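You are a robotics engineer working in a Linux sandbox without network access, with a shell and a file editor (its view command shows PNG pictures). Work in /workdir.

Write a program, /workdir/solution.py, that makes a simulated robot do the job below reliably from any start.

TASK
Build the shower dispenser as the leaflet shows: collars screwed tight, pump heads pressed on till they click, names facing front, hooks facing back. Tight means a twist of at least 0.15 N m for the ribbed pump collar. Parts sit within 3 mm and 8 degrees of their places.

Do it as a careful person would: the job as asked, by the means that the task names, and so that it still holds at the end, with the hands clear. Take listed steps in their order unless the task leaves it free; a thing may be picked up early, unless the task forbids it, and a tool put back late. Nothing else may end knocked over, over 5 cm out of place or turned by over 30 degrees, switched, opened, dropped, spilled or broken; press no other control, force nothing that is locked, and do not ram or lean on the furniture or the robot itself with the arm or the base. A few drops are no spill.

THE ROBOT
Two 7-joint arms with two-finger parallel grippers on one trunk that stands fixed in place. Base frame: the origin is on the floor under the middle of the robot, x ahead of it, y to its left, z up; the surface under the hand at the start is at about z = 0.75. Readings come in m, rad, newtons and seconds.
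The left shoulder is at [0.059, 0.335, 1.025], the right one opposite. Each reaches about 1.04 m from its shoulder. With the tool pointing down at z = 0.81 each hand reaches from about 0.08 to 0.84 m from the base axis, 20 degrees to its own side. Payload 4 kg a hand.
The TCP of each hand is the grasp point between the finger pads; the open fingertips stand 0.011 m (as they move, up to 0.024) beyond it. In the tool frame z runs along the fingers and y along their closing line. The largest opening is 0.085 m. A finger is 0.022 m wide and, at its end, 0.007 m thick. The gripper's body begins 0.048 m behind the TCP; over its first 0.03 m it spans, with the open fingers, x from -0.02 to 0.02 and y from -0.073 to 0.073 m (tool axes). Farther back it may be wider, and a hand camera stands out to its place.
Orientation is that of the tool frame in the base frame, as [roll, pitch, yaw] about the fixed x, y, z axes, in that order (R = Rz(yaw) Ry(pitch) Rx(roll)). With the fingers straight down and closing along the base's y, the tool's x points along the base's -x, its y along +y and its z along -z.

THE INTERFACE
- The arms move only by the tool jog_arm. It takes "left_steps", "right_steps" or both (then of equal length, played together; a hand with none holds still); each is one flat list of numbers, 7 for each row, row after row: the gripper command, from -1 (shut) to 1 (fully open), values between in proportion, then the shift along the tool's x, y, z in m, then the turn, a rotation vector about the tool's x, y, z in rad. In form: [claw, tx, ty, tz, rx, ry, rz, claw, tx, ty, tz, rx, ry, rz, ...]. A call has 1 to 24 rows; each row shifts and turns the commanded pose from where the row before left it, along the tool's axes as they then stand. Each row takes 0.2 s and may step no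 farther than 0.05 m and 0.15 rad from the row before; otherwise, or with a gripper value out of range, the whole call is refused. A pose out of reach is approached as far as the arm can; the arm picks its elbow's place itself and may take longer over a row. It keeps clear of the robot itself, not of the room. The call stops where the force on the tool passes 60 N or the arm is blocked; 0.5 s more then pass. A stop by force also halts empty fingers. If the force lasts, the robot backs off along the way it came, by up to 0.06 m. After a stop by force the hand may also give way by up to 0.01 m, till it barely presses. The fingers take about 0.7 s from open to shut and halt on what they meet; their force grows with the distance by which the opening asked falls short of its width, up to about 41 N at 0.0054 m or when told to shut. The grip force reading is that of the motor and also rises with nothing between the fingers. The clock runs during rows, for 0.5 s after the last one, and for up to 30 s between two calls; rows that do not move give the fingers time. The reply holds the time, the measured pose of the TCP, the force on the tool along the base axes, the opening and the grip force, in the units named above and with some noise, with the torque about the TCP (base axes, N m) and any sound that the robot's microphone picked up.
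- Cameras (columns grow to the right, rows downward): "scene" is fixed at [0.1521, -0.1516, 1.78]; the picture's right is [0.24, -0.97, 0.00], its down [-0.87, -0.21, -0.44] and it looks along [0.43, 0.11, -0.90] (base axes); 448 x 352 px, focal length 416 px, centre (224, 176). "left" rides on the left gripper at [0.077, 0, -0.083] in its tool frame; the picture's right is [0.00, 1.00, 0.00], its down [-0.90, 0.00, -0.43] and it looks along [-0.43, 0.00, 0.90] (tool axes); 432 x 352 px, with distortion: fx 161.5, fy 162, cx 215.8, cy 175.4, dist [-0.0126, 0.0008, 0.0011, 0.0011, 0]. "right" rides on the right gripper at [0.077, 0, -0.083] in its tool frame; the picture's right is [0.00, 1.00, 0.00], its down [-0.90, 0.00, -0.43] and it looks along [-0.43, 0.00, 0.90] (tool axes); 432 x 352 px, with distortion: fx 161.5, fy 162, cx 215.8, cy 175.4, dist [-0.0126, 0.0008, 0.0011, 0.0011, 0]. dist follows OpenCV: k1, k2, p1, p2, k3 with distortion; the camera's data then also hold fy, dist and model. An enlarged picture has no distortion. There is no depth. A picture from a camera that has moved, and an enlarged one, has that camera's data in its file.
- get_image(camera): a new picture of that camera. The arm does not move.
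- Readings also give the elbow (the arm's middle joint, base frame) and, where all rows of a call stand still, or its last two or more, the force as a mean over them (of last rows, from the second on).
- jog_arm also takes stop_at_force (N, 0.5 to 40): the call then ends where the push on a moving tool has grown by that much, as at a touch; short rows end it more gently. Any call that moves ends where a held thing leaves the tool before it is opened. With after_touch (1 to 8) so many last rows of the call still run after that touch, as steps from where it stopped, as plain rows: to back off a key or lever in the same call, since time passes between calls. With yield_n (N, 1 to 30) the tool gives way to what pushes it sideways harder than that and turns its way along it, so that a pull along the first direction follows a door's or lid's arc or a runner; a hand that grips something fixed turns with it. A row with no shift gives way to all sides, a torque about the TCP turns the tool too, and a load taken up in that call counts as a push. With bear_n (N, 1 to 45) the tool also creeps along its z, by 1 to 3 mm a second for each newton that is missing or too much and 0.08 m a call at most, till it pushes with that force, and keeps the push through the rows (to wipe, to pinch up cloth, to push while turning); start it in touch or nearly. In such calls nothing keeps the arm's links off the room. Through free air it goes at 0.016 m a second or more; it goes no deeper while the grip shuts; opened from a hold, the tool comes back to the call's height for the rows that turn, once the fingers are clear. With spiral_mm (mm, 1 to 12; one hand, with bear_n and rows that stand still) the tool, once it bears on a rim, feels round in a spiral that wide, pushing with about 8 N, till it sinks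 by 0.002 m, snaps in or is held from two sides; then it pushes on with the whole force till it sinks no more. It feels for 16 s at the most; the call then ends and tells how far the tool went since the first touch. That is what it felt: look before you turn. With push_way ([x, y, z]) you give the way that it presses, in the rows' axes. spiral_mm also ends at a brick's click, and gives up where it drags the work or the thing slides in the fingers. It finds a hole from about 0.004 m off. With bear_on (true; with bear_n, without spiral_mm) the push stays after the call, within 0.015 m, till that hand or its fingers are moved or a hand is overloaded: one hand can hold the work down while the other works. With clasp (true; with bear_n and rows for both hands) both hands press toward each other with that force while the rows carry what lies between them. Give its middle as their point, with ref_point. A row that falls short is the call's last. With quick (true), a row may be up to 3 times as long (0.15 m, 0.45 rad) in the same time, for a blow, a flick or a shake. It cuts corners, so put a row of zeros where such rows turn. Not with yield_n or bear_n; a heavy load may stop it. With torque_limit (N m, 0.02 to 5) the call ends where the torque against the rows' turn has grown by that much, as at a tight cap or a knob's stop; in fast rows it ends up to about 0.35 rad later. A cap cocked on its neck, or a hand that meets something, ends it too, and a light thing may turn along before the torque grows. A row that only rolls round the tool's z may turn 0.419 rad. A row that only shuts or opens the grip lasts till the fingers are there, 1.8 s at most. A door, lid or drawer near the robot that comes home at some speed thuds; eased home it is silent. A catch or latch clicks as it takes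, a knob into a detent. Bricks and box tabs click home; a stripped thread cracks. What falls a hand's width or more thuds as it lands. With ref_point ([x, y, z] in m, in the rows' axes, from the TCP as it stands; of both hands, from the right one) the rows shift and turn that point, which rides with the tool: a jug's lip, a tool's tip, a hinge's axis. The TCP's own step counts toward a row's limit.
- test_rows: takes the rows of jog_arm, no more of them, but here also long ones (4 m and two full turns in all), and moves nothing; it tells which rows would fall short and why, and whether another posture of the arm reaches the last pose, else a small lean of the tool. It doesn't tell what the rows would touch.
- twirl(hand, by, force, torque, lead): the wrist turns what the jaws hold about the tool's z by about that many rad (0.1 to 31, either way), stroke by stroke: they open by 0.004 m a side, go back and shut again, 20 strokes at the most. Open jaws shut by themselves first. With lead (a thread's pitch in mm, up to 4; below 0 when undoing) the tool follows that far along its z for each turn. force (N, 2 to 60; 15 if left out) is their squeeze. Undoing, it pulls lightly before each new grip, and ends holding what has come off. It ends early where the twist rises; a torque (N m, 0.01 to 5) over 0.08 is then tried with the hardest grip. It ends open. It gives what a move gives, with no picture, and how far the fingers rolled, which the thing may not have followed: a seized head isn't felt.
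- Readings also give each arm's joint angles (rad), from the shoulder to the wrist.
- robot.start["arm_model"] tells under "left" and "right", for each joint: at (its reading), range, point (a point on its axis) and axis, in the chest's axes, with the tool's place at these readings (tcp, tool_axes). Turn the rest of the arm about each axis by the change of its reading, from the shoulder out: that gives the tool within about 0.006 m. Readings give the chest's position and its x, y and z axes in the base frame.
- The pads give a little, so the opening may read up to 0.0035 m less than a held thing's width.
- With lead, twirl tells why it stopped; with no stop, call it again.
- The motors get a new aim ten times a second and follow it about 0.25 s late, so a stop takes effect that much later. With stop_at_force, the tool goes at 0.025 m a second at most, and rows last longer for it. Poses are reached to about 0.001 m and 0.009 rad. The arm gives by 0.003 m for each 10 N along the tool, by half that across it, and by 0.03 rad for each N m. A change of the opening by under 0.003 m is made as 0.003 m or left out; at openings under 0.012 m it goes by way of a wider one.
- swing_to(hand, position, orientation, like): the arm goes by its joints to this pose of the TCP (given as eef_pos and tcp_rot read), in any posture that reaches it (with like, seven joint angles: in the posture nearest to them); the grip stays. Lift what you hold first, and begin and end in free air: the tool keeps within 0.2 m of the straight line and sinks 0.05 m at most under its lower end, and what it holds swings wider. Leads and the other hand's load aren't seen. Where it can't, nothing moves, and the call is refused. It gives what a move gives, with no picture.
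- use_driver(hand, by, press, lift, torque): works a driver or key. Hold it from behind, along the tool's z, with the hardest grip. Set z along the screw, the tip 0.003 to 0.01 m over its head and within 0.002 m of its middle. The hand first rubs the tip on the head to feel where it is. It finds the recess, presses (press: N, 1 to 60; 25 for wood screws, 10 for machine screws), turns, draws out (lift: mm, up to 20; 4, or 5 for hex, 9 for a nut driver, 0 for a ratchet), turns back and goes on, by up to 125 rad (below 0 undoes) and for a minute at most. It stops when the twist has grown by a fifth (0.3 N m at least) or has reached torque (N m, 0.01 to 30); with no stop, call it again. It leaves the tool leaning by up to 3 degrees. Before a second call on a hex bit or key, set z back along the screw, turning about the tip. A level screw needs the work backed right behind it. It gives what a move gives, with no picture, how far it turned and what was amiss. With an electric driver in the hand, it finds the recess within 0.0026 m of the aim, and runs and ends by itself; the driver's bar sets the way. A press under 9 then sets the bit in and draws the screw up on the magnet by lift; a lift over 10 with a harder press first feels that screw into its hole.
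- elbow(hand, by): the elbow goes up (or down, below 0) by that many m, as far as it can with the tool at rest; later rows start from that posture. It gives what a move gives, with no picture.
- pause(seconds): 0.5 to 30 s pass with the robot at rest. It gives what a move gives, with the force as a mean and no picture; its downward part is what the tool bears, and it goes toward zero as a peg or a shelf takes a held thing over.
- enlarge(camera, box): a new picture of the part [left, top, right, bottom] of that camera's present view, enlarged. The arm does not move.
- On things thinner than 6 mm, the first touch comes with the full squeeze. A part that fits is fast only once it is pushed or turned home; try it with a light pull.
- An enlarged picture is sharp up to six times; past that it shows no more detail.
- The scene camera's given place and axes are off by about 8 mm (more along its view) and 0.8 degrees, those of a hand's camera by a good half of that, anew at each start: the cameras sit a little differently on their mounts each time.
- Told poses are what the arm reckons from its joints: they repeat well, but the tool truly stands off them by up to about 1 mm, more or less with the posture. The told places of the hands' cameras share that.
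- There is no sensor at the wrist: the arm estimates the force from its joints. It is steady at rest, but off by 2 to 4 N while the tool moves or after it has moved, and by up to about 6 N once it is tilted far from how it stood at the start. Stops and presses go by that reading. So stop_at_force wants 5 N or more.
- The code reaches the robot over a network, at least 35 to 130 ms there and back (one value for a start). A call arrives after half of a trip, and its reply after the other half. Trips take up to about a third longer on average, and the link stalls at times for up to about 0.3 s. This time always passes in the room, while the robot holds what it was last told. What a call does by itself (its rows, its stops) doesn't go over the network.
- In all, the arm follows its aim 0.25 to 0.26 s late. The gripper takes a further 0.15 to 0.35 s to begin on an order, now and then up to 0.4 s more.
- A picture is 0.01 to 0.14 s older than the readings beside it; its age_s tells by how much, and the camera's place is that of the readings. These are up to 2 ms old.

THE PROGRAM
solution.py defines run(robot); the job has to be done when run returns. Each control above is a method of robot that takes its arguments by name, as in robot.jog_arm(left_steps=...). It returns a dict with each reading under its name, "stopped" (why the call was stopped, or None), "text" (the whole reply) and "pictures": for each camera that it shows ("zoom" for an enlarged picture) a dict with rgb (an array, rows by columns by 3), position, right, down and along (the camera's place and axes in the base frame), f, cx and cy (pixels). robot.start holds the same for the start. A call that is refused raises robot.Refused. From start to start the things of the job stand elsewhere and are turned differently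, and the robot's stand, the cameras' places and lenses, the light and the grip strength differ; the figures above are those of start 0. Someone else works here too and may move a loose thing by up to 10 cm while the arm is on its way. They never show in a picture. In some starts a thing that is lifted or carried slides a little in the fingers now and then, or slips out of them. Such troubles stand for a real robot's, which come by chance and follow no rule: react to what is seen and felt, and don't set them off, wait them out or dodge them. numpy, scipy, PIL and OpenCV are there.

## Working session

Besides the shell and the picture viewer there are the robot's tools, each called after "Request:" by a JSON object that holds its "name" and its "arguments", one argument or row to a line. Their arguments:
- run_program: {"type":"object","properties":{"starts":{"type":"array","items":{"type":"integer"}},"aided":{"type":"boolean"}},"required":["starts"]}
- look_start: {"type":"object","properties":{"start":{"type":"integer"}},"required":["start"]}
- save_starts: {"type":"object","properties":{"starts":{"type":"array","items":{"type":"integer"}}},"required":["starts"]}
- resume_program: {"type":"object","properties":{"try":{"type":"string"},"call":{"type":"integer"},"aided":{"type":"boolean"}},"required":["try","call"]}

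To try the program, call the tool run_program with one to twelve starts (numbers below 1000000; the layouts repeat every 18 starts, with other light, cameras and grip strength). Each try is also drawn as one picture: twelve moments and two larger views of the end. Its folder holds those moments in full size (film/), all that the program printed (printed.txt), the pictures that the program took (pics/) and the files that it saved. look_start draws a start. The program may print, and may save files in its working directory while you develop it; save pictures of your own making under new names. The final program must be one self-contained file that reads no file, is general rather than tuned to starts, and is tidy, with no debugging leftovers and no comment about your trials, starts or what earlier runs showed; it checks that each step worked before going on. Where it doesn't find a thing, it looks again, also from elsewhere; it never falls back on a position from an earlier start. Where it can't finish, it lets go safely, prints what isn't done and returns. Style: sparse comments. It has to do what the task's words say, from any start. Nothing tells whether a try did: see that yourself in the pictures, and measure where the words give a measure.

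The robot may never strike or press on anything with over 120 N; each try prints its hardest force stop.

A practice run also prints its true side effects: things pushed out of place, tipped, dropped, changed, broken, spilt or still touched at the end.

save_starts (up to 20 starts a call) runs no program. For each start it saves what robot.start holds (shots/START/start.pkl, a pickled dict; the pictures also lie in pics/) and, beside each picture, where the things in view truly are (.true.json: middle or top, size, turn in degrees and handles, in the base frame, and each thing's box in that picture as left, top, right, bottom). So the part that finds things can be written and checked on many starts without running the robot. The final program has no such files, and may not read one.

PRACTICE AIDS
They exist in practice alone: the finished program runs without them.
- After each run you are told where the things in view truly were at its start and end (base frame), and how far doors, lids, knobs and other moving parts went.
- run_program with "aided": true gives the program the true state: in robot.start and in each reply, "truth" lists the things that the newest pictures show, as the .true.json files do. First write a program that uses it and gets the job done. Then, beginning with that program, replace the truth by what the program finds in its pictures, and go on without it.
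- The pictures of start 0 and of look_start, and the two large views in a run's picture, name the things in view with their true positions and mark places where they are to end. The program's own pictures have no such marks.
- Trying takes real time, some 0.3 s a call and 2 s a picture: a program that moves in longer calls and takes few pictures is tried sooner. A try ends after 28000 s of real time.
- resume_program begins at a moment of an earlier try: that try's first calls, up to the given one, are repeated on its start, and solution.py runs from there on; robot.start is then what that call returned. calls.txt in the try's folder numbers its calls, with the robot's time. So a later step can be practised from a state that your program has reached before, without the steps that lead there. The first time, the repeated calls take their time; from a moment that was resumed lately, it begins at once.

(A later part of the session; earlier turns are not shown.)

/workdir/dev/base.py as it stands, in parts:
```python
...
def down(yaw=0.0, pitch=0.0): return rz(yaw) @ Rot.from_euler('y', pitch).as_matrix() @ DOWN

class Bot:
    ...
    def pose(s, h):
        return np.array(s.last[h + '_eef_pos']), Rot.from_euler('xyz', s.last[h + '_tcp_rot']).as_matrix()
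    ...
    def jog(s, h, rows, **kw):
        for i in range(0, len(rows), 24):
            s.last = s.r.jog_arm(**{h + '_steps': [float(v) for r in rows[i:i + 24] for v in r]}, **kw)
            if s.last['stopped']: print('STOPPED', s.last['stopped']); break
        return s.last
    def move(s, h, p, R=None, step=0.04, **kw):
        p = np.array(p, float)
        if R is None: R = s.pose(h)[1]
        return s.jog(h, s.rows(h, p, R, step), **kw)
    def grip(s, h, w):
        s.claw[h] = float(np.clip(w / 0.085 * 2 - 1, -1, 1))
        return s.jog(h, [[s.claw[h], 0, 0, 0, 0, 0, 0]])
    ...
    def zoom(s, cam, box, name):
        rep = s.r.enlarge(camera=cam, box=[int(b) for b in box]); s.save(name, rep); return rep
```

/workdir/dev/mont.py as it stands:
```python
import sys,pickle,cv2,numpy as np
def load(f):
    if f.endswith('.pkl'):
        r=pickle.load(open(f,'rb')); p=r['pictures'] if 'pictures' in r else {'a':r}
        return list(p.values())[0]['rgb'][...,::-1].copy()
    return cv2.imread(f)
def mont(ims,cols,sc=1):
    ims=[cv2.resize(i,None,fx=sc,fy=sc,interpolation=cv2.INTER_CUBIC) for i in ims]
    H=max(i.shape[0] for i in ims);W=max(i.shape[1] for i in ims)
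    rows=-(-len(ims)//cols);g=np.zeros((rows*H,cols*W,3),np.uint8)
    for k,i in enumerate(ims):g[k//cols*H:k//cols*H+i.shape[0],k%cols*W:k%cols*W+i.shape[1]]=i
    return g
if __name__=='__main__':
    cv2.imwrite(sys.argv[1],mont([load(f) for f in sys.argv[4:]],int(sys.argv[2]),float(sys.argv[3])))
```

View /workdir/tmp/a.png

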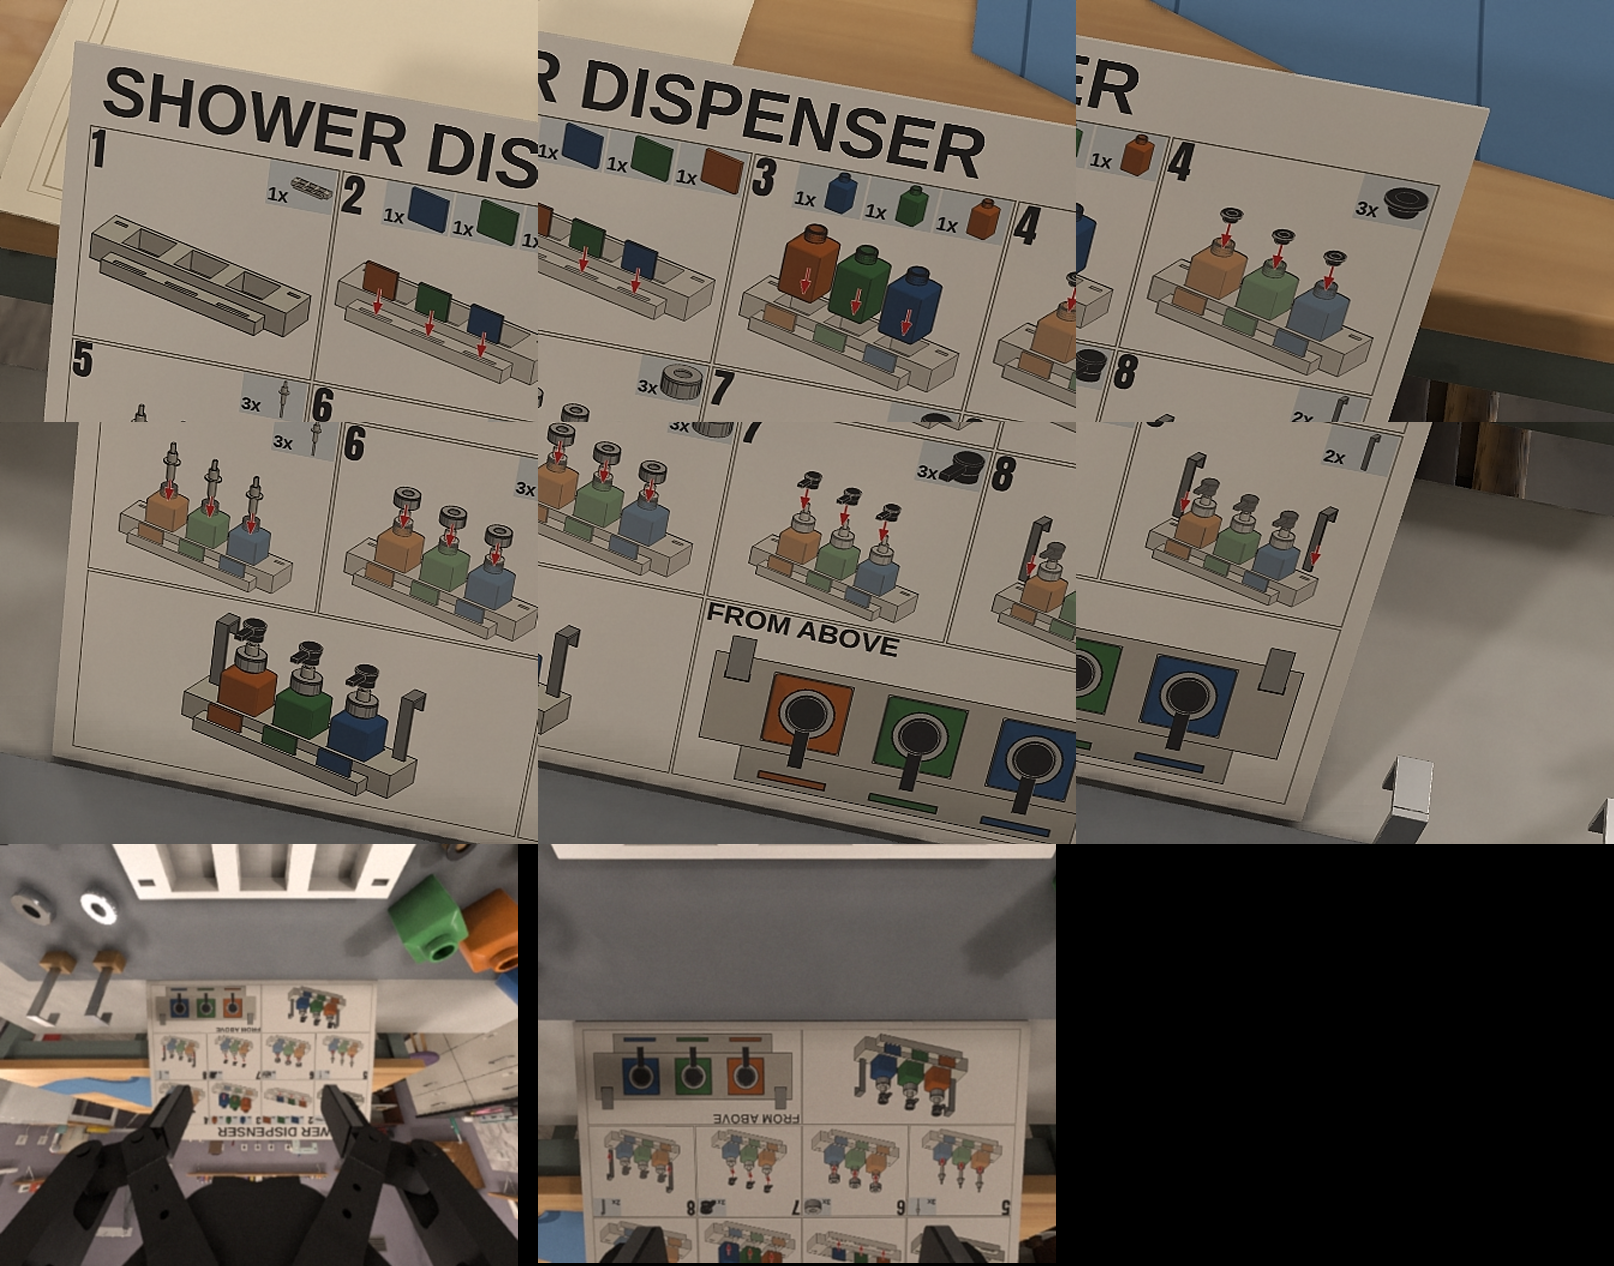

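```bash
cd /workdir; cat >> dev/base.py <<'EOF'
    def project(s, pic, P):
        d = np.array(P) - pic['position']
        z = d @ pic['along']
        return np.array([pic['cx'] + pic['f'] * (d @ pic['right']) / z, pic['cy'] + pic.get('fy', pic['f']) * (d @ pic['down']) / z])
    def cam(s, h):
        p, R = s.pose(h)
        return dict(position=p + R @ [0.077, 0, -0.083], right=R @ [0, 1, 0], down=R @ [-0.9029, 0, -0.4298], along=R @ [-0.4298, 0, 0.9029], f=161.5, cx=215.8, cy=175.4)
    def look(s, h, P, name, k=4):
        u, v = s.project(s.cam(h), P)
        w, hh = 432 / k / 2, 352 / k / 2
        u = np.clip(u, w, 432 - w); v = np.clip(v, hh, 352 - hh)
        return s.zoom(h, [u - w, v - hh, u + w, v + hh], name)
EOF
cat dev/base.py > solution.py; cat >> solution.py <<'EOF'

def run(robot):
    b = Bot(robot)
    Y = -0.03
    b.move('left', [0.45, Y+0.30, 1.0], down())
    # side views of the right-hand parts, from the front
    b.move('right', [0.45, Y-0.265, 0.95], down())
    b.move('right', [0.42, Y-0.265, 0.90], down(0,-0.5))
    b.look('right', [0.44,Y-0.265,0.85], 'r00', 3)
    b.look('right', [0.51,Y-0.265,0.77], 'r01', 5)
    b.move('right', [0.52, Y-0.265, 0.92], down(0,0))
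    b.look('right', [0.44,Y-0.265,0.86], 'r02', 4)
    b.look('right', [0.51,Y-0.265,0.77], 'r03', 4)
    b.move('right', [0.62, Y-0.265, 0.90], down(0,0))
    b.move('right', [0.62, Y-0.265, 0.83], down(0,0))
    b.look('right', [0.59,Y-0.265,0.77], 'r04', 4)
    b.look('right', [0.51,Y-0.265,0.77], 'r05', 3)
    b.look('right', [0.68,Y-0.225,0.78], 'r06', 4)
    b.look('right', [0.68,Y-0.225,0.86], 'r07', 3)
    b.move('right', [0.62, Y-0.265, 0.93], down(0,0))
    b.move('right', [0.72, Y-0.225, 0.93], down(0,0))
    b.look('right', [0.68,Y-0.225,0.82], 'r08', 3)
    b.move('right', [0.60, Y-0.225, 0.95], down(0,0))
    b.move('right', [0.60, Y-0.00, 0.88], down(0,0))
    b.look('right', [0.55,Y,0.78], 'r09', 1.2)
    b.look('right', [0.55,Y-0.1,0.78], 'r10', 3)
    b.look('right', [0.51,Y,0.78], 'r11', 3)
    b.move('right', [0.58, Y-0.12, 0.93], down(0,0))
    b.move('right', [0.58, Y-0.12, 0.93], down(-np.pi/2,0))
    b.move('right', [0.58, Y-0.12, 0.85], down(-np.pi/2,0)@Rot.from_euler('y',0.6).as_matrix())
    b.look('right', [0.44,Y-0.185,0.83], 'r12', 2.5)
    b.look('right', [0.51,Y-0.185,0.77], 'r13', 4)
    b.look('right', [0.59,Y-0.185,0.77], 'r14', 4)
    b.look('right', [0.68,Y-0.225,0.82], 'r15', 2.5)
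    b.move('right', [0.58, Y-0.25, 1.05], down(0,0))
    b.move('left', [0.56, Y+0.185, 0.92], down())
    b.move('left', [0.56, Y+0.185, 0.83], down())
    b.look('left', [0.535,Y+0.185,0.775], 'l00', 4)
    b.look('left', [0.455,Y+0.185,0.78], 'l01', 3)
    b.move('left', [0.45, Y+0.185, 0.85], down(0,-0.6))
    b.look('left', [0.535,Y+0.185,0.775], 'l02', 6)
    b.look('left', [0.455,Y+0.185,0.78], 'l03', 4)
    b.look('left', [0.455,Y+0.265,0.78], 'l04', 4)
    b.look('left', [0.455,Y+0.345,0.78], 'l05', 4)
    b.look('left', [0.65,Y+0.185,0.81], 'l06', 4)
    b.look('left', [0.55,Y+0.05,0.78], 'l07', 3)
    b.move('left', [0.55, Y+0.185, 0.92], down(0,0))
    b.move('left', [0.70, Y+0.185, 0.92], down(0,0))
    b.look('left', [0.65,Y+0.185,0.83], 'l08', 4)
    b.move('left', [0.56, Y+0.185, 0.89], down(0,-0.8))
    b.look('left', [0.65,Y+0.185,0.83], 'l09', 3)
EOF
```

```text
(no output)
```

Request:
{"name": "run_program", "arguments": {
  "starts": [1]
}}

```text
start 1: the program ran to its end; ended at 43 s after 46 calls; force stops 0; side effects: none; picture: runs/004_start1/film.png
truly, at the start (base frame, m): orange dispenser bottle middle [0.689, 0.394, 0.803], turned 2.0 degrees; neck seal middle [0.535, 0.315, 0.775], turned -90.0 degrees; dispenser pump middle [0.44, -0.215, 0.814], turned -90.0 degrees; orange name plate middle [0.455, 0.155, 0.78], turned -90.0 degrees; green dispenser bottle middle [0.65, 0.155, 0.803], turned -90.0 degrees; neck seal middle [0.535, 0.235, 0.775], turned -90.0 degrees; dispenser pump middle [0.44, -0.295, 0.814], turned -90.0 degrees; green name plate middle [0.455, 0.315, 0.78], turned -90.0 degrees; blue dispenser bottle middle [0.623, 0.291, 0.803], turned -166.0 degrees; neck seal middle [0.535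, 0.155, 0.775], turned -90.0 degrees; dispenser pump middle [0.44, -0.375, 0.814], turned -90.0 degrees; blue name plate middle [0.455, 0.235, 0.78], turned -90.0 degrees; hanging hook middle [0.679, -0.255, 0.814], turned -90.0 degrees; hanging hook middle [0.679, -0.335, 0.814], turned -90.0 degrees; ribbed pump collar middle [0.59, -0.215, 0.769], turned -90.0 degrees; pump head middle [0.507, -0.215, 0.77], turned -90.0 degrees
truly, at the end (base frame, m): orange dispenser bottle middle [0.689, 0.394, 0.803], turned 2.0 degrees; neck seal middle [0.535, 0.315, 0.775], turned -90.0 degrees; dispenser pump middle [0.44, -0.215, 0.814], turned -90.0 degrees; orange name plate middle [0.455, 0.155, 0.78], turned -90.0 degrees; green dispenser bottle middle [0.65, 0.155, 0.803], turned -90.0 degrees; neck seal middle [0.535, 0.235, 0.775], turned -90.0 degrees; dispenser pump middle [0.44, -0.295, 0.814], turned -90.0 degrees; green name plate middle [0.455, 0.315, 0.78], turned -90.0 degrees; blue dispenser bottle middle [0.623, 0.291, 0.803], turned -166.0 degrees; neck seal middle [0.535, 0.155, 0.775], turned -90.0 degrees; dispenser pump middle [0.44, -0.375, 0.814], turned -90.0 degrees; blue name plate middle [0.455, 0.235, 0.78], turned -90.0 degrees; hanging hook middle [0.679, -0.255, 0.814], turned -90.0 degrees; hanging hook middle [0.679, -0.335, 0.814], turned -90.0 degrees; ribbed pump collar middle [0.59, -0.215, 0.769], turned -90.0 degrees; pump head middle [0.507, -0.215, 0.77], turned -90.0 degrees
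```

```bash
cd /workdir/runs/004_start1; python3 ../../dev/mont.py ../../tmp/a.png 4 1 r??.pkl;  python3 ../../dev/mont.py ../../tmp/b.png 4 1 l??.pkl; cat printed.txt
```

```text
(no output)
```

View /workdir/tmp/a.png

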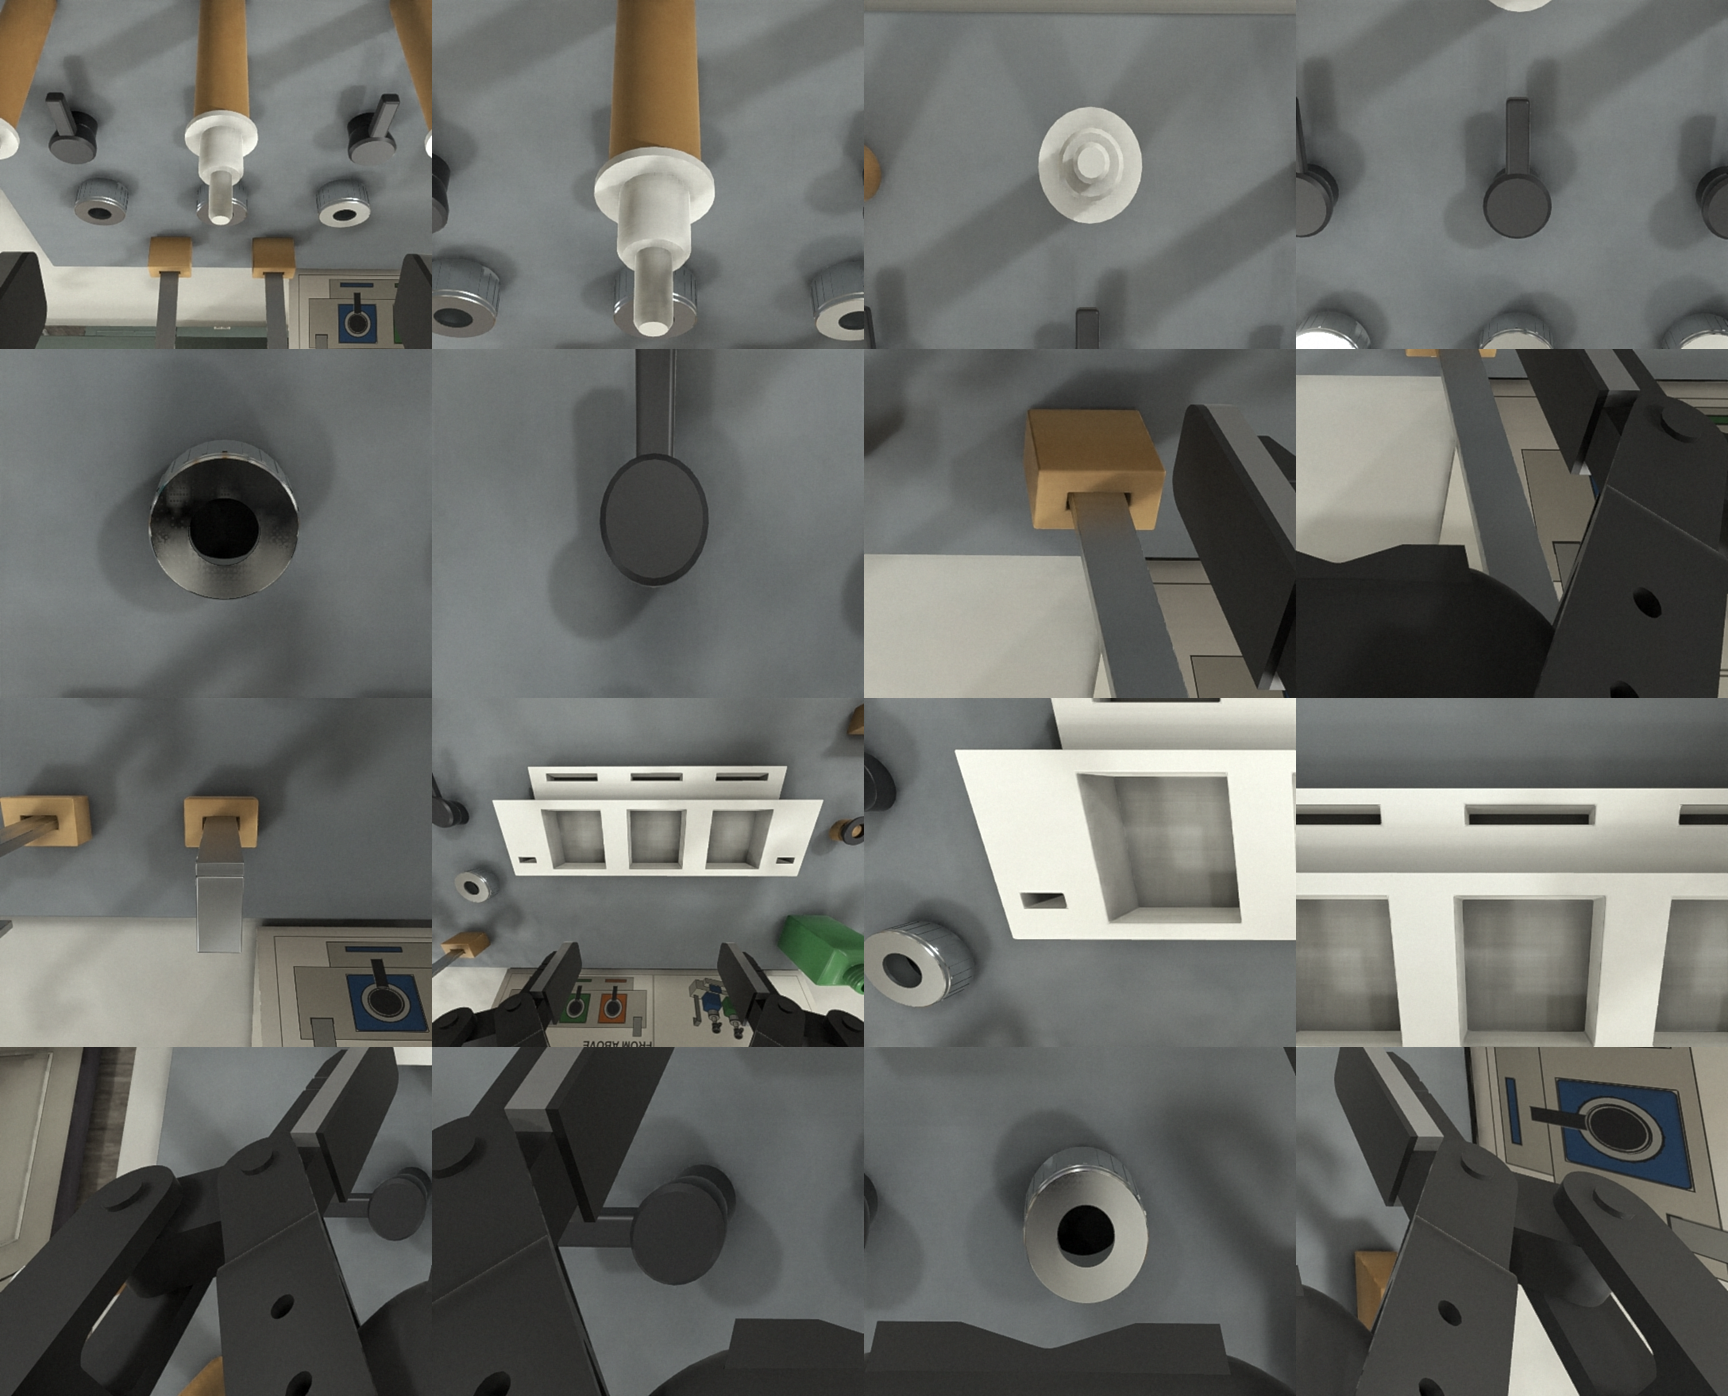

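View /workdir/tmp/b.png

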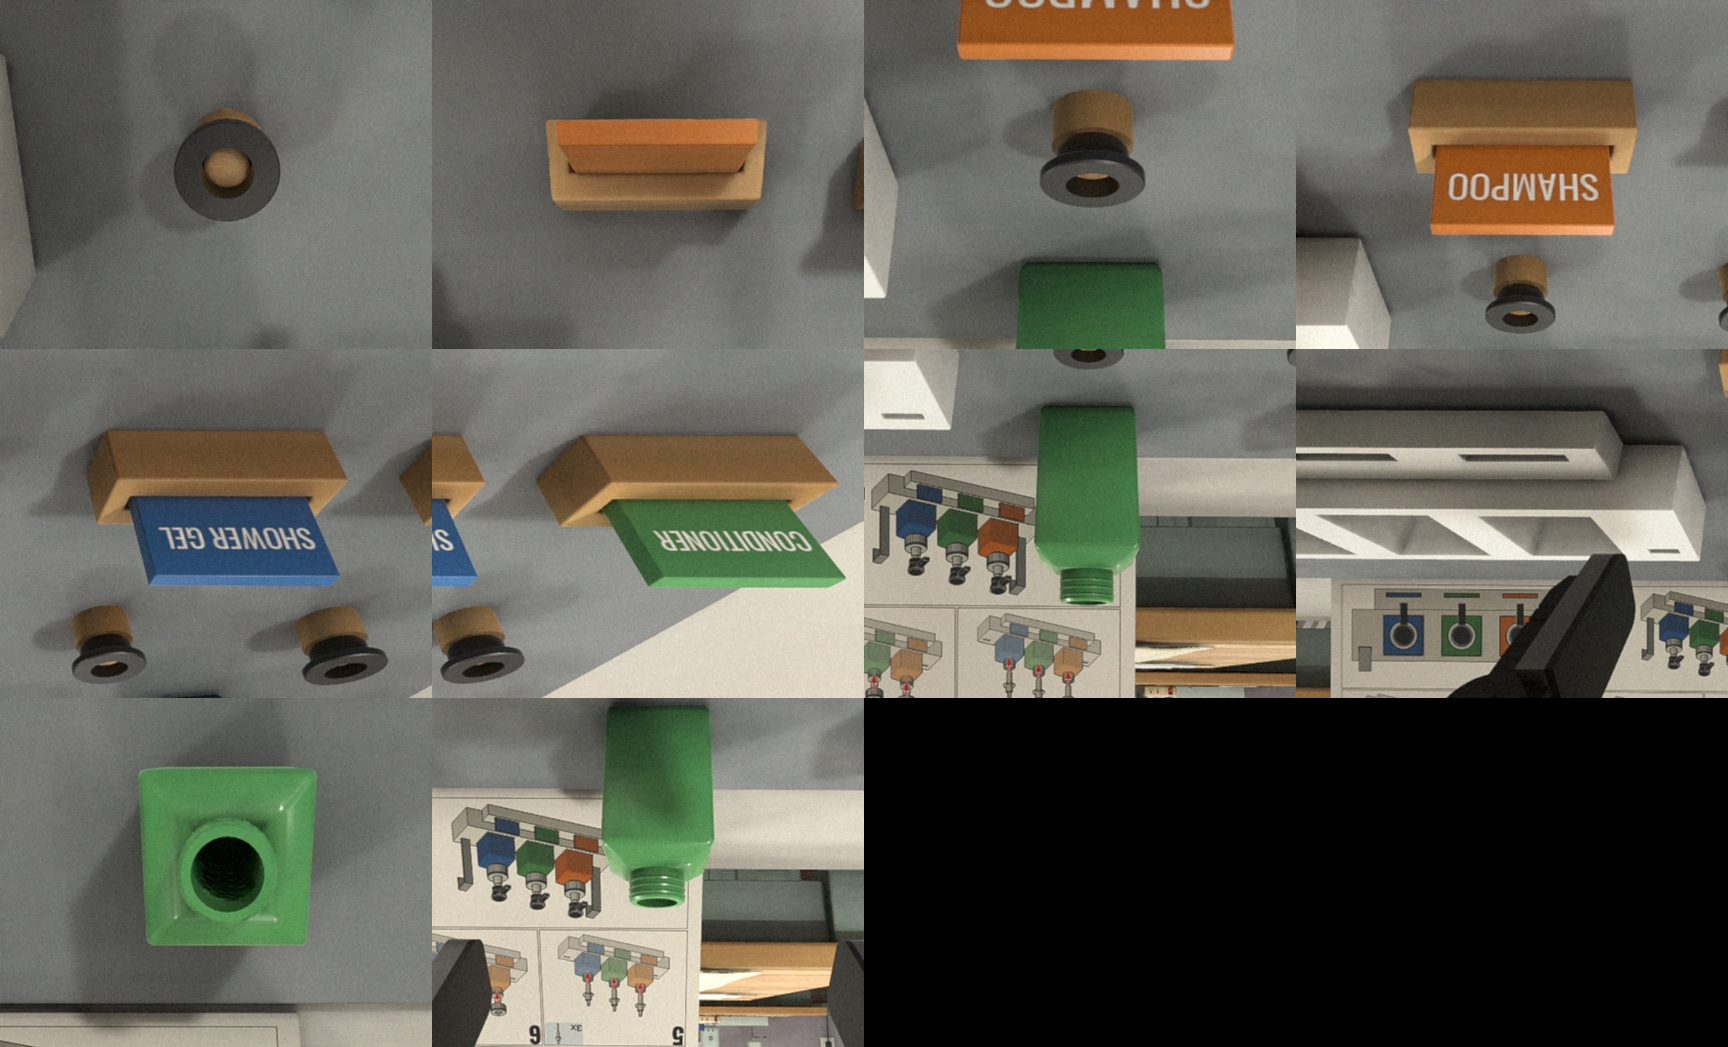

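```bash
cd /workdir; cat >> dev/base.py <<'EOF'
    def st(s, h, tag=''):
        r = s.last
        R = s.pose(h)[1]
        print(tag, h[0], 't', r['clock'], r[h + '_eef_pos'], 'z', np.round(R[:, 2], 4), 'yaw %.3f' % np.arctan2(-R[0, 1], R[1, 1]), 'F', r[h + '_contact_force'], 'T', r[h + '_ft_torque'], 'w', r[h + '_opening'], 'g', r[h + '_grip_force'], r['stopped'] or '')
    def still(s, h, n=2, **kw):
        return s.jog(h, [[s.claw[h], 0, 0, 0, 0, 0, 0]] * n, **kw)
EOF
cat dev/base.py > solution.py; cat >> solution.py <<'EOF'

def run(robot):
    b = Bot(robot)
    Y = -0.03
    b.move('left', [0.45, Y+0.35, 1.0], down())
    for h, sg in (('right', -1), ('left', 1)):
        k = 0
        for p, yaw, pitch in [([0.56, Y, 0.90], 0, 0), ([0.56, Y, 0.90], 1.57, 0), ([0.56, Y, 0.90], 3.14, 0), ([0.56, Y, 0.90], 1.57, 0), ([0.62, Y, 0.84], 0, 0), ([0.62, Y+0.1, 0.86], 0, 0),([0.62, Y-0.1, 0.86], 0, 0), ([0.50, Y, 0.84], 0, -0.6), ([0.60, Y, 1.0], 0, 0)]:
            b.move(h, p, down(sg * yaw, pitch)); b.st(h, 'moved')
            b.still(h, 3); b.st(h, 'still')
            b.look(h, [0.55, Y, 0.78], f'{h[0]}c{k}', 1.6 if p[2] > 0.87 else 1.2); k += 1
        if h == 'right':
            b.move(h, [0.66, Y, 0.82], down())
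            for w in (0.085, 0.07, 0.05, 0.03, 0.015, 0.0):
                b.grip(h, w); b.move(h, [0.66, Y, 0.795], down()); b.st(h, f'w{w}')
                b.look(h, b.pose(h)[0], f'fing{int(w*1000):02d}', 1.5)
                b.move(h, [0.66, Y, 0.765], down(), step=0.002, stop_at_force=6); b.st(h, 'touch')
                b.still(h, 3); b.st(h, 'still')
                if w == 0:
                    print(b.last['text'])
                    for i in range(3):
                        b.jog(h, [[-1, 0, 0, 0.002, 0, 0, 0]]); b.st(h, 'push 2mm')
                    for i in range(3):
                        b.still(h, 3); b.st(h, 'still')
                b.move(h, [0.66, Y, 0.795], down())
            b.grip(h, 0.085)
            b.move(h, [0.6, Y, 1.0], down())
            b.move(h, [0.45, Y-0.35, 1.0], down())
EOF
```

```text
(no output)
```

Request:
{"name": "run_program", "arguments": {
  "starts": [1]
}}

```text
start 1: the program ran to its end; ended at 131 s after 101 calls; force stops 0; side effects: none; picture: runs/005_start1/film.png
truly, at the start (base frame, m): orange dispenser bottle middle [0.689, 0.394, 0.803], turned 2.0 degrees; neck seal middle [0.535, 0.315, 0.775], turned -90.0 degrees; dispenser pump middle [0.44, -0.215, 0.814], turned -90.0 degrees; orange name plate middle [0.455, 0.155, 0.78], turned -90.0 degrees; green dispenser bottle middle [0.65, 0.155, 0.803], turned -90.0 degrees; neck seal middle [0.535, 0.235, 0.775], turned -90.0 degrees; dispenser pump middle [0.44, -0.295, 0.814], turned -90.0 degrees; green name plate middle [0.455, 0.315, 0.78], turned -90.0 degrees; blue dispenser bottle middle [0.623, 0.291, 0.803], turned -166.0 degrees; neck seal middle [0.535, 0.155, 0.775], turned -90.0 degrees; dispenser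 pump middle [0.44, -0.375, 0.814], turned -90.0 degrees; blue name plate middle [0.455, 0.235, 0.78], turned -90.0 degrees; hanging hook middle [0.679, -0.255, 0.814], turned -90.0 degrees; hanging hook middle [0.679, -0.335, 0.814], turned -90.0 degrees; ribbed pump collar middle [0.59, -0.215, 0.769], turned -90.0 degrees; pump head middle [0.507, -0.215, 0.77], turned -90.0 degrees
truly, at the end (base frame, m): orange dispenser bottle middle [0.689, 0.394, 0.803], turned 2.0 degrees; neck seal middle [0.535, 0.315, 0.775], turned -90.0 degrees; dispenser pump middle [0.44, -0.215, 0.814], turned -90.0 degrees; orange name plate middle [0.455, 0.155, 0.78], turned -90.0 degrees; green dispenser bottle middle [0.65, 0.155, 0.803], turned -90.0 degrees; neck seal middle [0.535, 0.235, 0.775], turned -90.0 degrees; dispenser pump middle [0.44, -0.295, 0.814], turned -90.0 degrees; green name plate middle [0.455, 0.315, 0.78], turned -90.0 degrees; blue dispenser bottle middle [0.623, 0.291, 0.803], turned -166.0 degrees; neck seal middle [0.535, 0.155, 0.775], turned -90.0 degrees; dispenser pump middle [0.44, -0.375, 0.814], turned -90.0 degrees; blue name plate middle [0.455, 0.235, 0.78], turned -90.0 degrees; hanging hook middle [0.68, -0.255, 0.814], turned -90.0 degrees; hanging hook middle [0.68, -0.335, 0.814], turned -90.0 degrees; ribbed pump collar middle [0.59, -0.215, 0.769], turned -90.0 degrees; pump head middle [0.507, -0.215, 0.77], turned -90.0 degrees
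 
moved l t 97.1 [0.5588, -0.0286, 0.9005] z [-0.e+00  4.e-04 -1.e+00] yaw 0.002 F [0.9, -0.1, -0.9] T [-0.08, 0.03, -0.03] w 0.0853 g 0.0 
still l t 99.1 [0.5585, -0.0298, 0.9005] z [-0.e+00  4.e-04 -1.e+00] yaw 0.002 F [0.9, 0.2, -0.7] T [-0.12, 0.11, -0.03] w 0.0853 g 0.0 
moved l t 102.4 [0.5602, -0.0292, 0.9005] z [-0.0036  0.     -1.    ] yaw 1.566 F [-0.6, 0.7, -0.3] T [-0.22, -0.16, -0.12] w 0.0853 g 0.0 
still l t 103.5 [0.5602, -0.0291, 0.9006] z [-0.0036  0.     -1.    ] yaw 1.562 F [-0.6, 0.7, -0.3] T [-0.22, -0.16, -0.12] w 0.0853 g 0.0 
moved l t 106.8 [0.56, -0.0311, 0.9007] z [ 0.002  -0.0036 -1.    ] yaw -3.137 F [-0.1, 1.0, 0.1] T [-0.25, -0.02, 0.0] w 0.0853 g 0.1 
still l t 108.0 [0.5599, -0.0313, 0.9006] z [ 0.002  -0.0026 -1.    ] yaw -3.140 F [-0.1, 1.0, 0.1] T [-0.25, -0.02, 0.01] w 0.0853 g 0.1 
moved l t 111.4 [0.5602, -0.0294, 0.9002] z [-0.0016 -0.     -1.    ] yaw 1.573 F [0.4, -0.3, -0.5] T [-0.09, -0.02, 0.02] w 0.0853 g 0.1 
still l t 112.6 [0.5597, -0.0295, 0.9007] z [-0.0016 -0.     -1.    ] yaw 1.575 F [0.0, 0.8, -1.5] T [-0.19, -0.06, 0.03] w 0.0853 g 0.0 
moved l t 115.9 [0.6208, -0.0301, 0.8401] z [ 0.005   0.0036 -1.    ] yaw -0.003 F [-0.1, -0.9, -1.7] T [-0.03, -0.14, -0.02] w 0.0853 g 0.1 
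still l t 117.1 [0.6206, -0.03, 0.8398] z [ 0.004   0.0036 -1.    ] yaw -0.001 F [0.6, -0.3, -1.6] T [-0.1, 0.01, 0.01] w 0.0853 g 0.1 
moved l t 118.5 [0.6197, 0.0703, 0.8599] z [-0.003  -0.0036 -1.    ] yaw -0.002 F [1.0, 0.3, -0.9] T [-0.17, -0.03, -0.2] w 0.0853 g 0.0 
still l t 119.7 [0.6195, 0.0701, 0.8595] z [-0.005  -0.0016 -1.    ] yaw -0.002 F [1.7, -0.4, -1.2] T [-0.06, 0.11, -0.18] w 0.0853 g 0.0 
moved l t 122.0 [0.6187, -0.1293, 0.8593] z [ 0.009  -0.0016 -1.    ] yaw -0.004 F [0.9, -0.6, -1.3] T [0.02, 0.01, -0.17] w 0.0853 g 0.1 
still l t 123.3 [0.6188, -0.129, 0.8598] z [ 0.009  -0.0016 -1.    ] yaw -0.004 F [1.0, -0.3, -1.2] T [0.03, 0.0, -0.2] w 0.0853 g 0.1 
moved l t 126.2 [0.5004, -0.0309, 0.8413] z [ 5.638e-01  7.000e-04 -8.259e-01] yaw -0.001 F [1.4, -0.5, -0.8] T [0.2, -0.2, -0.1] w 0.0853 g 0.1 
still l t 127.4 [0.5007, -0.0313, 0.8409] z [ 0.563   0.0046 -0.8264] yaw 0.000 F [1.1, 0.1, -1.1] T [0.11, -0.19, -0.12] w 0.0853 g 0.1 
moved l t 129.9 [0.6009, -0.0294, 1.0003] z [-2.e-03 -6.e-04 -1.e+00] yaw 0.002 F [-0.5, -0.4, -0.6] T [-0.05, -0.19, -0.16] w 0.0853 g 0.0 
still l t 131.1 [0.6006, -0.0295, 1.0] z [-2.e-03 -6.e-04 -1.e+00] yaw 0.002 F [-1.4, 0.3, 0.1] T [-0.14, -0.34, -0.09] w 0.0853 g 0.0
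```

```bash
cd /workdir/runs/005_start1; head -58 printed.txt | cut -c1-170 | sed -n '9,58p'; grep -n "push\|^still r" printed.txt | tail -7 | cut -c1-170;  python3 ../../dev/mont.py ../../tmp/a.png 4 0.9 rc?.pkl fing8*.pkl fing30.pkl fing00.pkl
```

```text
moved r t 23.3 [0.6198, -0.03, 0.8397] z [-0.007  -0.0017 -1.    ] yaw 0.011 F [-0.4, 1.0, 0.8] T [-0.22, -0.08, 0.09] w 0.0853 g 0.1 
still r t 24.5 [0.6199, -0.03, 0.8399] z [-0.005  -0.0026 -1.    ] yaw 0.008 F [-0.9, 1.3, 0.4] T [-0.23, -0.14, 0.13] w 0.0853 g 0.0 
moved r t 25.9 [0.6205, 0.0695, 0.8595] z [-0.002   0.0016 -1.    ] yaw -0.006 F [-0.4, 1.8, 0.7] T [-0.22, -0.13, -0.09] w 0.0853 g 0.1 
still r t 27.1 [0.6198, 0.0699, 0.86] z [ 0.      0.0036 -1.    ] yaw -0.006 F [-0.9, 1.8, 0.5] T [-0.23, -0.21, -0.02] w 0.0853 g 0.0 
moved r t 29.5 [0.6209, -0.1295, 0.8592] z [ 0.004   0.0016 -1.    ] yaw 0.004 F [-0.7, 1.3, 0.6] T [-0.11, -0.13, 0.12] w 0.0853 g 0.1 
still r t 31.4 [0.6207, -0.1305, 0.8606] z [ 0.004   0.0036 -1.    ] yaw 0.004 F [-0.7, 1.7, 0.0] T [-0.25, -0.17, 0.12] w 0.0853 g 0.1 
moved r t 33.7 [0.5001, -0.0299, 0.8389] z [ 5.622e-01 -3.000e-04 -8.270e-01] yaw -0.001 F [-0.2, 1.3, 0.7] T [-0.14, -0.21, 0.2] w 0.0853 g 0.1 
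still r t 34.9 [0.5003, -0.0299, 0.8399] z [ 0.5622 -0.0014 -0.827 ] yaw -0.000 F [-0.3, 1.1, 1.0] T [-0.13, -0.16, 0.2] w 0.0853 g 0.1 
moved r t 37.4 [0.5999, -0.0296, 1.0001] z [-0.005   0.0036 -1.    ] yaw 0.002 F [0.5, 1.5, 1.0] T [-0.23, -0.01, -0.03] w 0.0853 g 0.1 
still r t 38.6 [0.5997, -0.0292, 0.9995] z [-0.001  -0.0016 -1.    ] yaw 0.001 F [-0.2, 1.6, 1.1] T [-0.23, -0.1, -0.02] w 0.0853 g 0.1 
w0.085 r t 42.0 [0.6598, -0.0297, 0.7947] z [ 2.e-03  4.e-04 -1.e+00] yaw -0.002 F [-0.2, 1.7, 1.1] T [-0.12, -0.11, 0.13] w 0.0853 g 0.1 
STOPPED stopped in row 15 (right hand): the force on the tool changed by as much as was asked; the commanded pose now lies on the row's line, as far along as the tool got
touch r t 45.9 [0.6597, -0.0293, 0.771] z [ 2.e-03  4.e-04 -1.e+00] yaw -0.002 F [-1.1, 1.2, 1.6] T [-0.17, -0.14, 0.02] w 0.0853 g 0.8 stopped in row 15 (right hand): th
still r t 47.1 [0.6598, -0.0291, 0.771] z [ 2.e-03  4.e-04 -1.e+00] yaw -0.002 F [-0.9, 1.4, 0.9] T [-0.18, -0.14, 0.04] w 0.0853 g 0.4 
w0.07 r t 50.2 [0.66, -0.0303, 0.795] z [-0.e+00  4.e-04 -1.e+00] yaw 0.001 F [-0.6, 1.2, 1.3] T [-0.14, -0.01, 0.13] w 0.0705 g 0.0 
STOPPED stopped in row 14 (right hand): the force on the tool changed by as much as was asked; the commanded pose now lies on the row's line, as far along as the tool got
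touch r t 53.6 [0.6601, -0.0299, 0.7761] z [-0.e+00  4.e-04 -1.e+00] yaw 0.001 F [-0.9, 1.9, 1.4] T [-0.27, -0.15, 0.02] w 0.0705 g 0.2 stopped in row 14 (right hand): th
still r t 54.8 [0.6602, -0.0298, 0.7761] z [-0.e+00  4.e-04 -1.e+00] yaw 0.001 F [-0.5, 2.0, 1.2] T [-0.26, -0.14, 0.03] w 0.0705 g 0.4 
w0.05 r t 57.6 [0.6599, -0.0302, 0.7948] z [-0.e+00  4.e-04 -1.e+00] yaw 0.001 F [-0.5, 1.3, 0.3] T [-0.08, -0.19, 0.08] w 0.0504 g 0.1 
STOPPED stopped in row 11 (right hand): the force on the tool changed by as much as was asked; the commanded pose now lies on the row's line, as far along as the tool got
touch r t 60.5 [0.6602, -0.0299, 0.781] z [ 0.e+00  4.e-04 -1.e+00] yaw -0.002 F [-1.3, 0.8, 1.3] T [-0.1, -0.23, 0.09] w 0.0499 g 0.0 stopped in row 11 (right hand): the
still r t 61.7 [0.6602, -0.0296, 0.781] z [-0.e+00  4.e-04 -1.e+00] yaw 0.001 F [-1.2, 1.4, 0.4] T [-0.09, -0.25, 0.08] w 0.0504 g 0.1 
w0.03 r t 64.4 [0.6601, -0.0306, 0.7949] z [-0.e+00  4.e-04 -1.e+00] yaw 0.001 F [-0.8, 1.7, -0.3] T [-0.22, -0.23, 0.02] w 0.0304 g 0.0 
STOPPED stopped in row 9 (right hand): the force on the tool changed by as much as was asked; the commanded pose now lies on the row's line, as far along as the tool got
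touch r t 67.0 [0.6598, -0.03, 0.7836] z [-0.e+00  4.e-04 -1.e+00] yaw 0.001 F [-0.4, 1.6, 1.2] T [-0.29, -0.05, 0.07] w 0.0299 g 0.1 stopped in row 9 (right hand): the f
still r t 68.2 [0.6599, -0.0299, 0.7836] z [-0.e+00  4.e-04 -1.e+00] yaw 0.001 F [-0.1, 1.9, 0.6] T [-0.31, -0.05, 0.09] w 0.0304 g 0.1 
w0.015 r t 71.0 [0.6604, -0.0303, 0.7947] z [-0.e+00  4.e-04 -1.e+00] yaw 0.001 F [-0.2, 1.0, -0.1] T [-0.19, -0.17, 0.03] w 0.0151 g 0.0 
STOPPED stopped in row 9 (right hand): the force on the tool changed by as much as was asked; the commanded pose now lies on the row's line, as far along as the tool got
touch r t 73.4 [0.6603, -0.03, 0.7845] z [-0.e+00  4.e-04 -1.e+00] yaw 0.001 F [-0.7, 1.0, 1.8] T [-0.23, -0.12, 0.05] w 0.0151 g 0.0 stopped in row 9 (right hand): the f
still r t 74.6 [0.6604, -0.0298, 0.7845] z [-0.e+00  4.e-04 -1.e+00] yaw 0.001 F [-0.3, 1.3, 1.0] T [-0.22, -0.13, 0.04] w 0.0151 g 0.0 
w0.0 r t 77.4 [0.6602, -0.0302, 0.7948] z [-0.e+00  4.e-04 -1.e+00] yaw 0.001 F [-0.1, 1.5, -0.1] T [-0.29, -0.09, 0.11] w 0.0 g 34.2 
STOPPED stopped in row 9 (right hand): the force on the tool changed by as much as was asked; the commanded pose now lies on the row's line, as far along as the tool got
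touch r t 79.9 [0.66, -0.0297, 0.784] z [-0.e+00  4.e-04 -1.e+00] yaw 0.001 F [0.2, 1.5, 1.5] T [-0.26, -0.12, 0.19] w 0.0 g 36.1 stopped in row 9 (right hand): the force
still r t 81.0 [0.66, -0.0297, 0.784] z [-0.e+00  4.e-04 -1.e+00] yaw 0.001 F [0.1, 1.4, 1.3] T [-0.24, -0.13, 0.21] w 0.0 g 33.8 
clock: 81.0
left_eef_pos: [0.4513, 0.3193, 1.0001]
left_tcp_rot: [-3.142, 0.0, -3.14]
left_contact_force: [-1.0, 1.3, -0.2]
left_mean force: [-0.97, 1.3, -0.12]
left_ft_torque: [-0.35, -0.2, 0.02]
left_opening: 0.0853
left_grip_force: 0.0
left_joint angles: [-0.412, 0.297, -0.565, 1.714, 0.169, 1.182, 2.941]
left_elbow: [0.167, 0.3839, 1.428]
right_eef_pos: [0.66, -0.0297, 0.784]
right_tcp_rot: [-3.142, 0.0, -3.141]
right_contact_force: [0.1, 1.4, 1.3]
right_mean force: [0.2, 1.5, 1.25]
right_ft_torque: [-0.24, -0.13, 0.21]
right_opening: 0.0
42:still r t 81.0 [0.66, -0.0297, 0.784] z [-0.e+00  4.e-04 -1.e+00] yaw 0.001 F [0.1, 1.4, 1.3] T [-0.24, -0.13, 0.21] w 0.0 g 33.8 
65:push 2mm r t 81.9 [0.66, -0.0297, 0.7839] z [-0.e+00  4.e-04 -1.e+00] yaw 0.001 F [-0.9, 0.8, 4.0] T [-0.26, -0.09, 0.19] w 0.0 g 36.3 
66:push 2mm r t 82.7 [0.66, -0.0297, 0.7839] z [-0.e+00  4.e-04 -1.e+00] yaw 0.001 F [-2.0, 0.3, 6.9] T [-0.3, -0.05, 0.21] w 0.0 g 35.8 
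67:push 2mm r t 83.4 [0.66, -0.0297, 0.7839] z [-0.e+00  4.e-04 -1.e+00] yaw 0.001 F [-2.9, -0.4, 9.7] T [-0.29, 0.01, 0.21] w 0.0 g 35.9 
68:still r t 84.6 [0.66, -0.0297, 0.7839] z [-0.e+00  4.e-04 -1.e+00] yaw 0.001 F [-2.9, -0.4, 9.6] T [-0.28, 0.01, 0.22] w 0.0 g 35.8 
69:still r t 85.8 [0.66, -0.0297, 0.7839] z [-0.e+00  4.e-04 -1.e+00] yaw 0.001 F [-2.9, -0.4, 9.6] T [-0.26, -0.01, 0.19] w 0.0 g 35.8 
70:still r t 87.0 [0.66, -0.0297, 0.7839] z [-0.e+00  4.e-04 -1.e+00] yaw 0.001 F [-3.0, -0.2, 9.7] T [-0.31, 0.01, 0.2] w 0.0 g 35.4 
```

View /workdir/tmp/a.png

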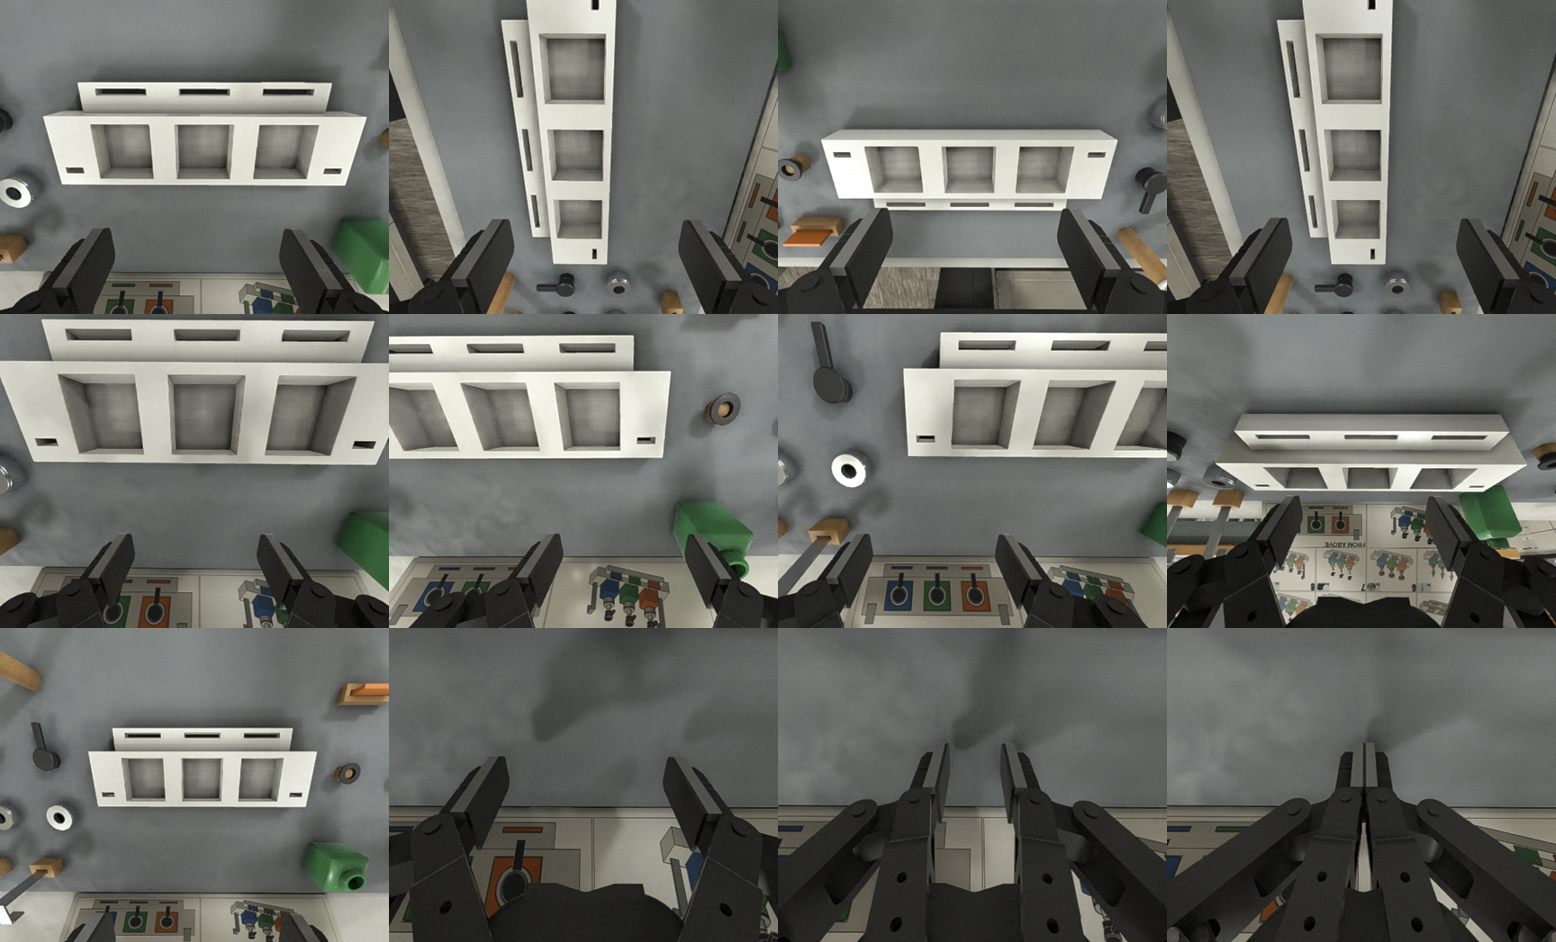

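```bash
cd /workdir; cat > dev/rect.py <<'EOF'
import pickle,numpy as np,cv2,sys
def pic(f):
    r=pickle.load(open(f,'rb')); return list(r['pictures'].values())[0]
def ray(p,u,v):
    d=p['along']+p['right']*(u-p['cx'])/p['f']+p['down']*(v-p['cy'])/p['f']; return d/np.linalg.norm(d)
def tri(obs):
    A=np.zeros((3,3));b=np.zeros(3)
    for p,u,v in obs:
        d=ray(p,u,v);M=np.eye(3)-np.outer(d,d);A+=M;b+=M@p['position']
    return np.linalg.solve(A,b)
if __name__=='__main__':
    a,b,c=[pic(f'runs/005_start1/rc{k}.pkl') for k in (0,2,8)]
    s=1/0.9
    for n,pa,pb,pc in [('tl',(44,114),(1102-778,199),(89,751-628)),('br',(347,185),(821-778,139),(308,807-628)),('ledge',(78,83),(1066-778,209),(111,728-628)),('pocket',(91,124),(1063-778,193),(122,758-628)),('pocket2',(150,177),(1016-778,147),(164,800-628)),('slot',(95,89),None,(124,733-628)),('hook',(66,168),(1106-778,157),(102,792-628))]:
        print(n,tri([(p,q[0]*s,q[1]*s) for p,q in((a,pa),(b,pb),(c,pc)) if q]).round(4))
    print({k:v for k,v in a.items() if k!='rgb'},a['rgb'].shape)
EOF
python3 dev/rect.py
```

```text
tl [ 0.5079 -0.1541  0.788 ]
br [0.5712 0.1119 0.7866]
ledge [ 0.4842 -0.129   0.772 ]
pocket [ 0.5153 -0.1159  0.7887]
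pocket2 [ 0.5629 -0.0693  0.7871]
slot [ 0.4891 -0.1102  0.7827]
hook [ 0.5536 -0.1467  0.7893]
{'position': array([ 0.4814, -0.0293,  0.9815]), 'right': array([8.0e-04, 1.0e+00, 1.6e-03]), 'down': array([ 0.9022, -0.0014,  0.4314]), 'along': array([ 0.4314,  0.0011, -0.9022]), 'f': 252.9, 'cx': 218.0, 'cy': 207.9, 'age_s': 0.023} (349, 432, 3)
```

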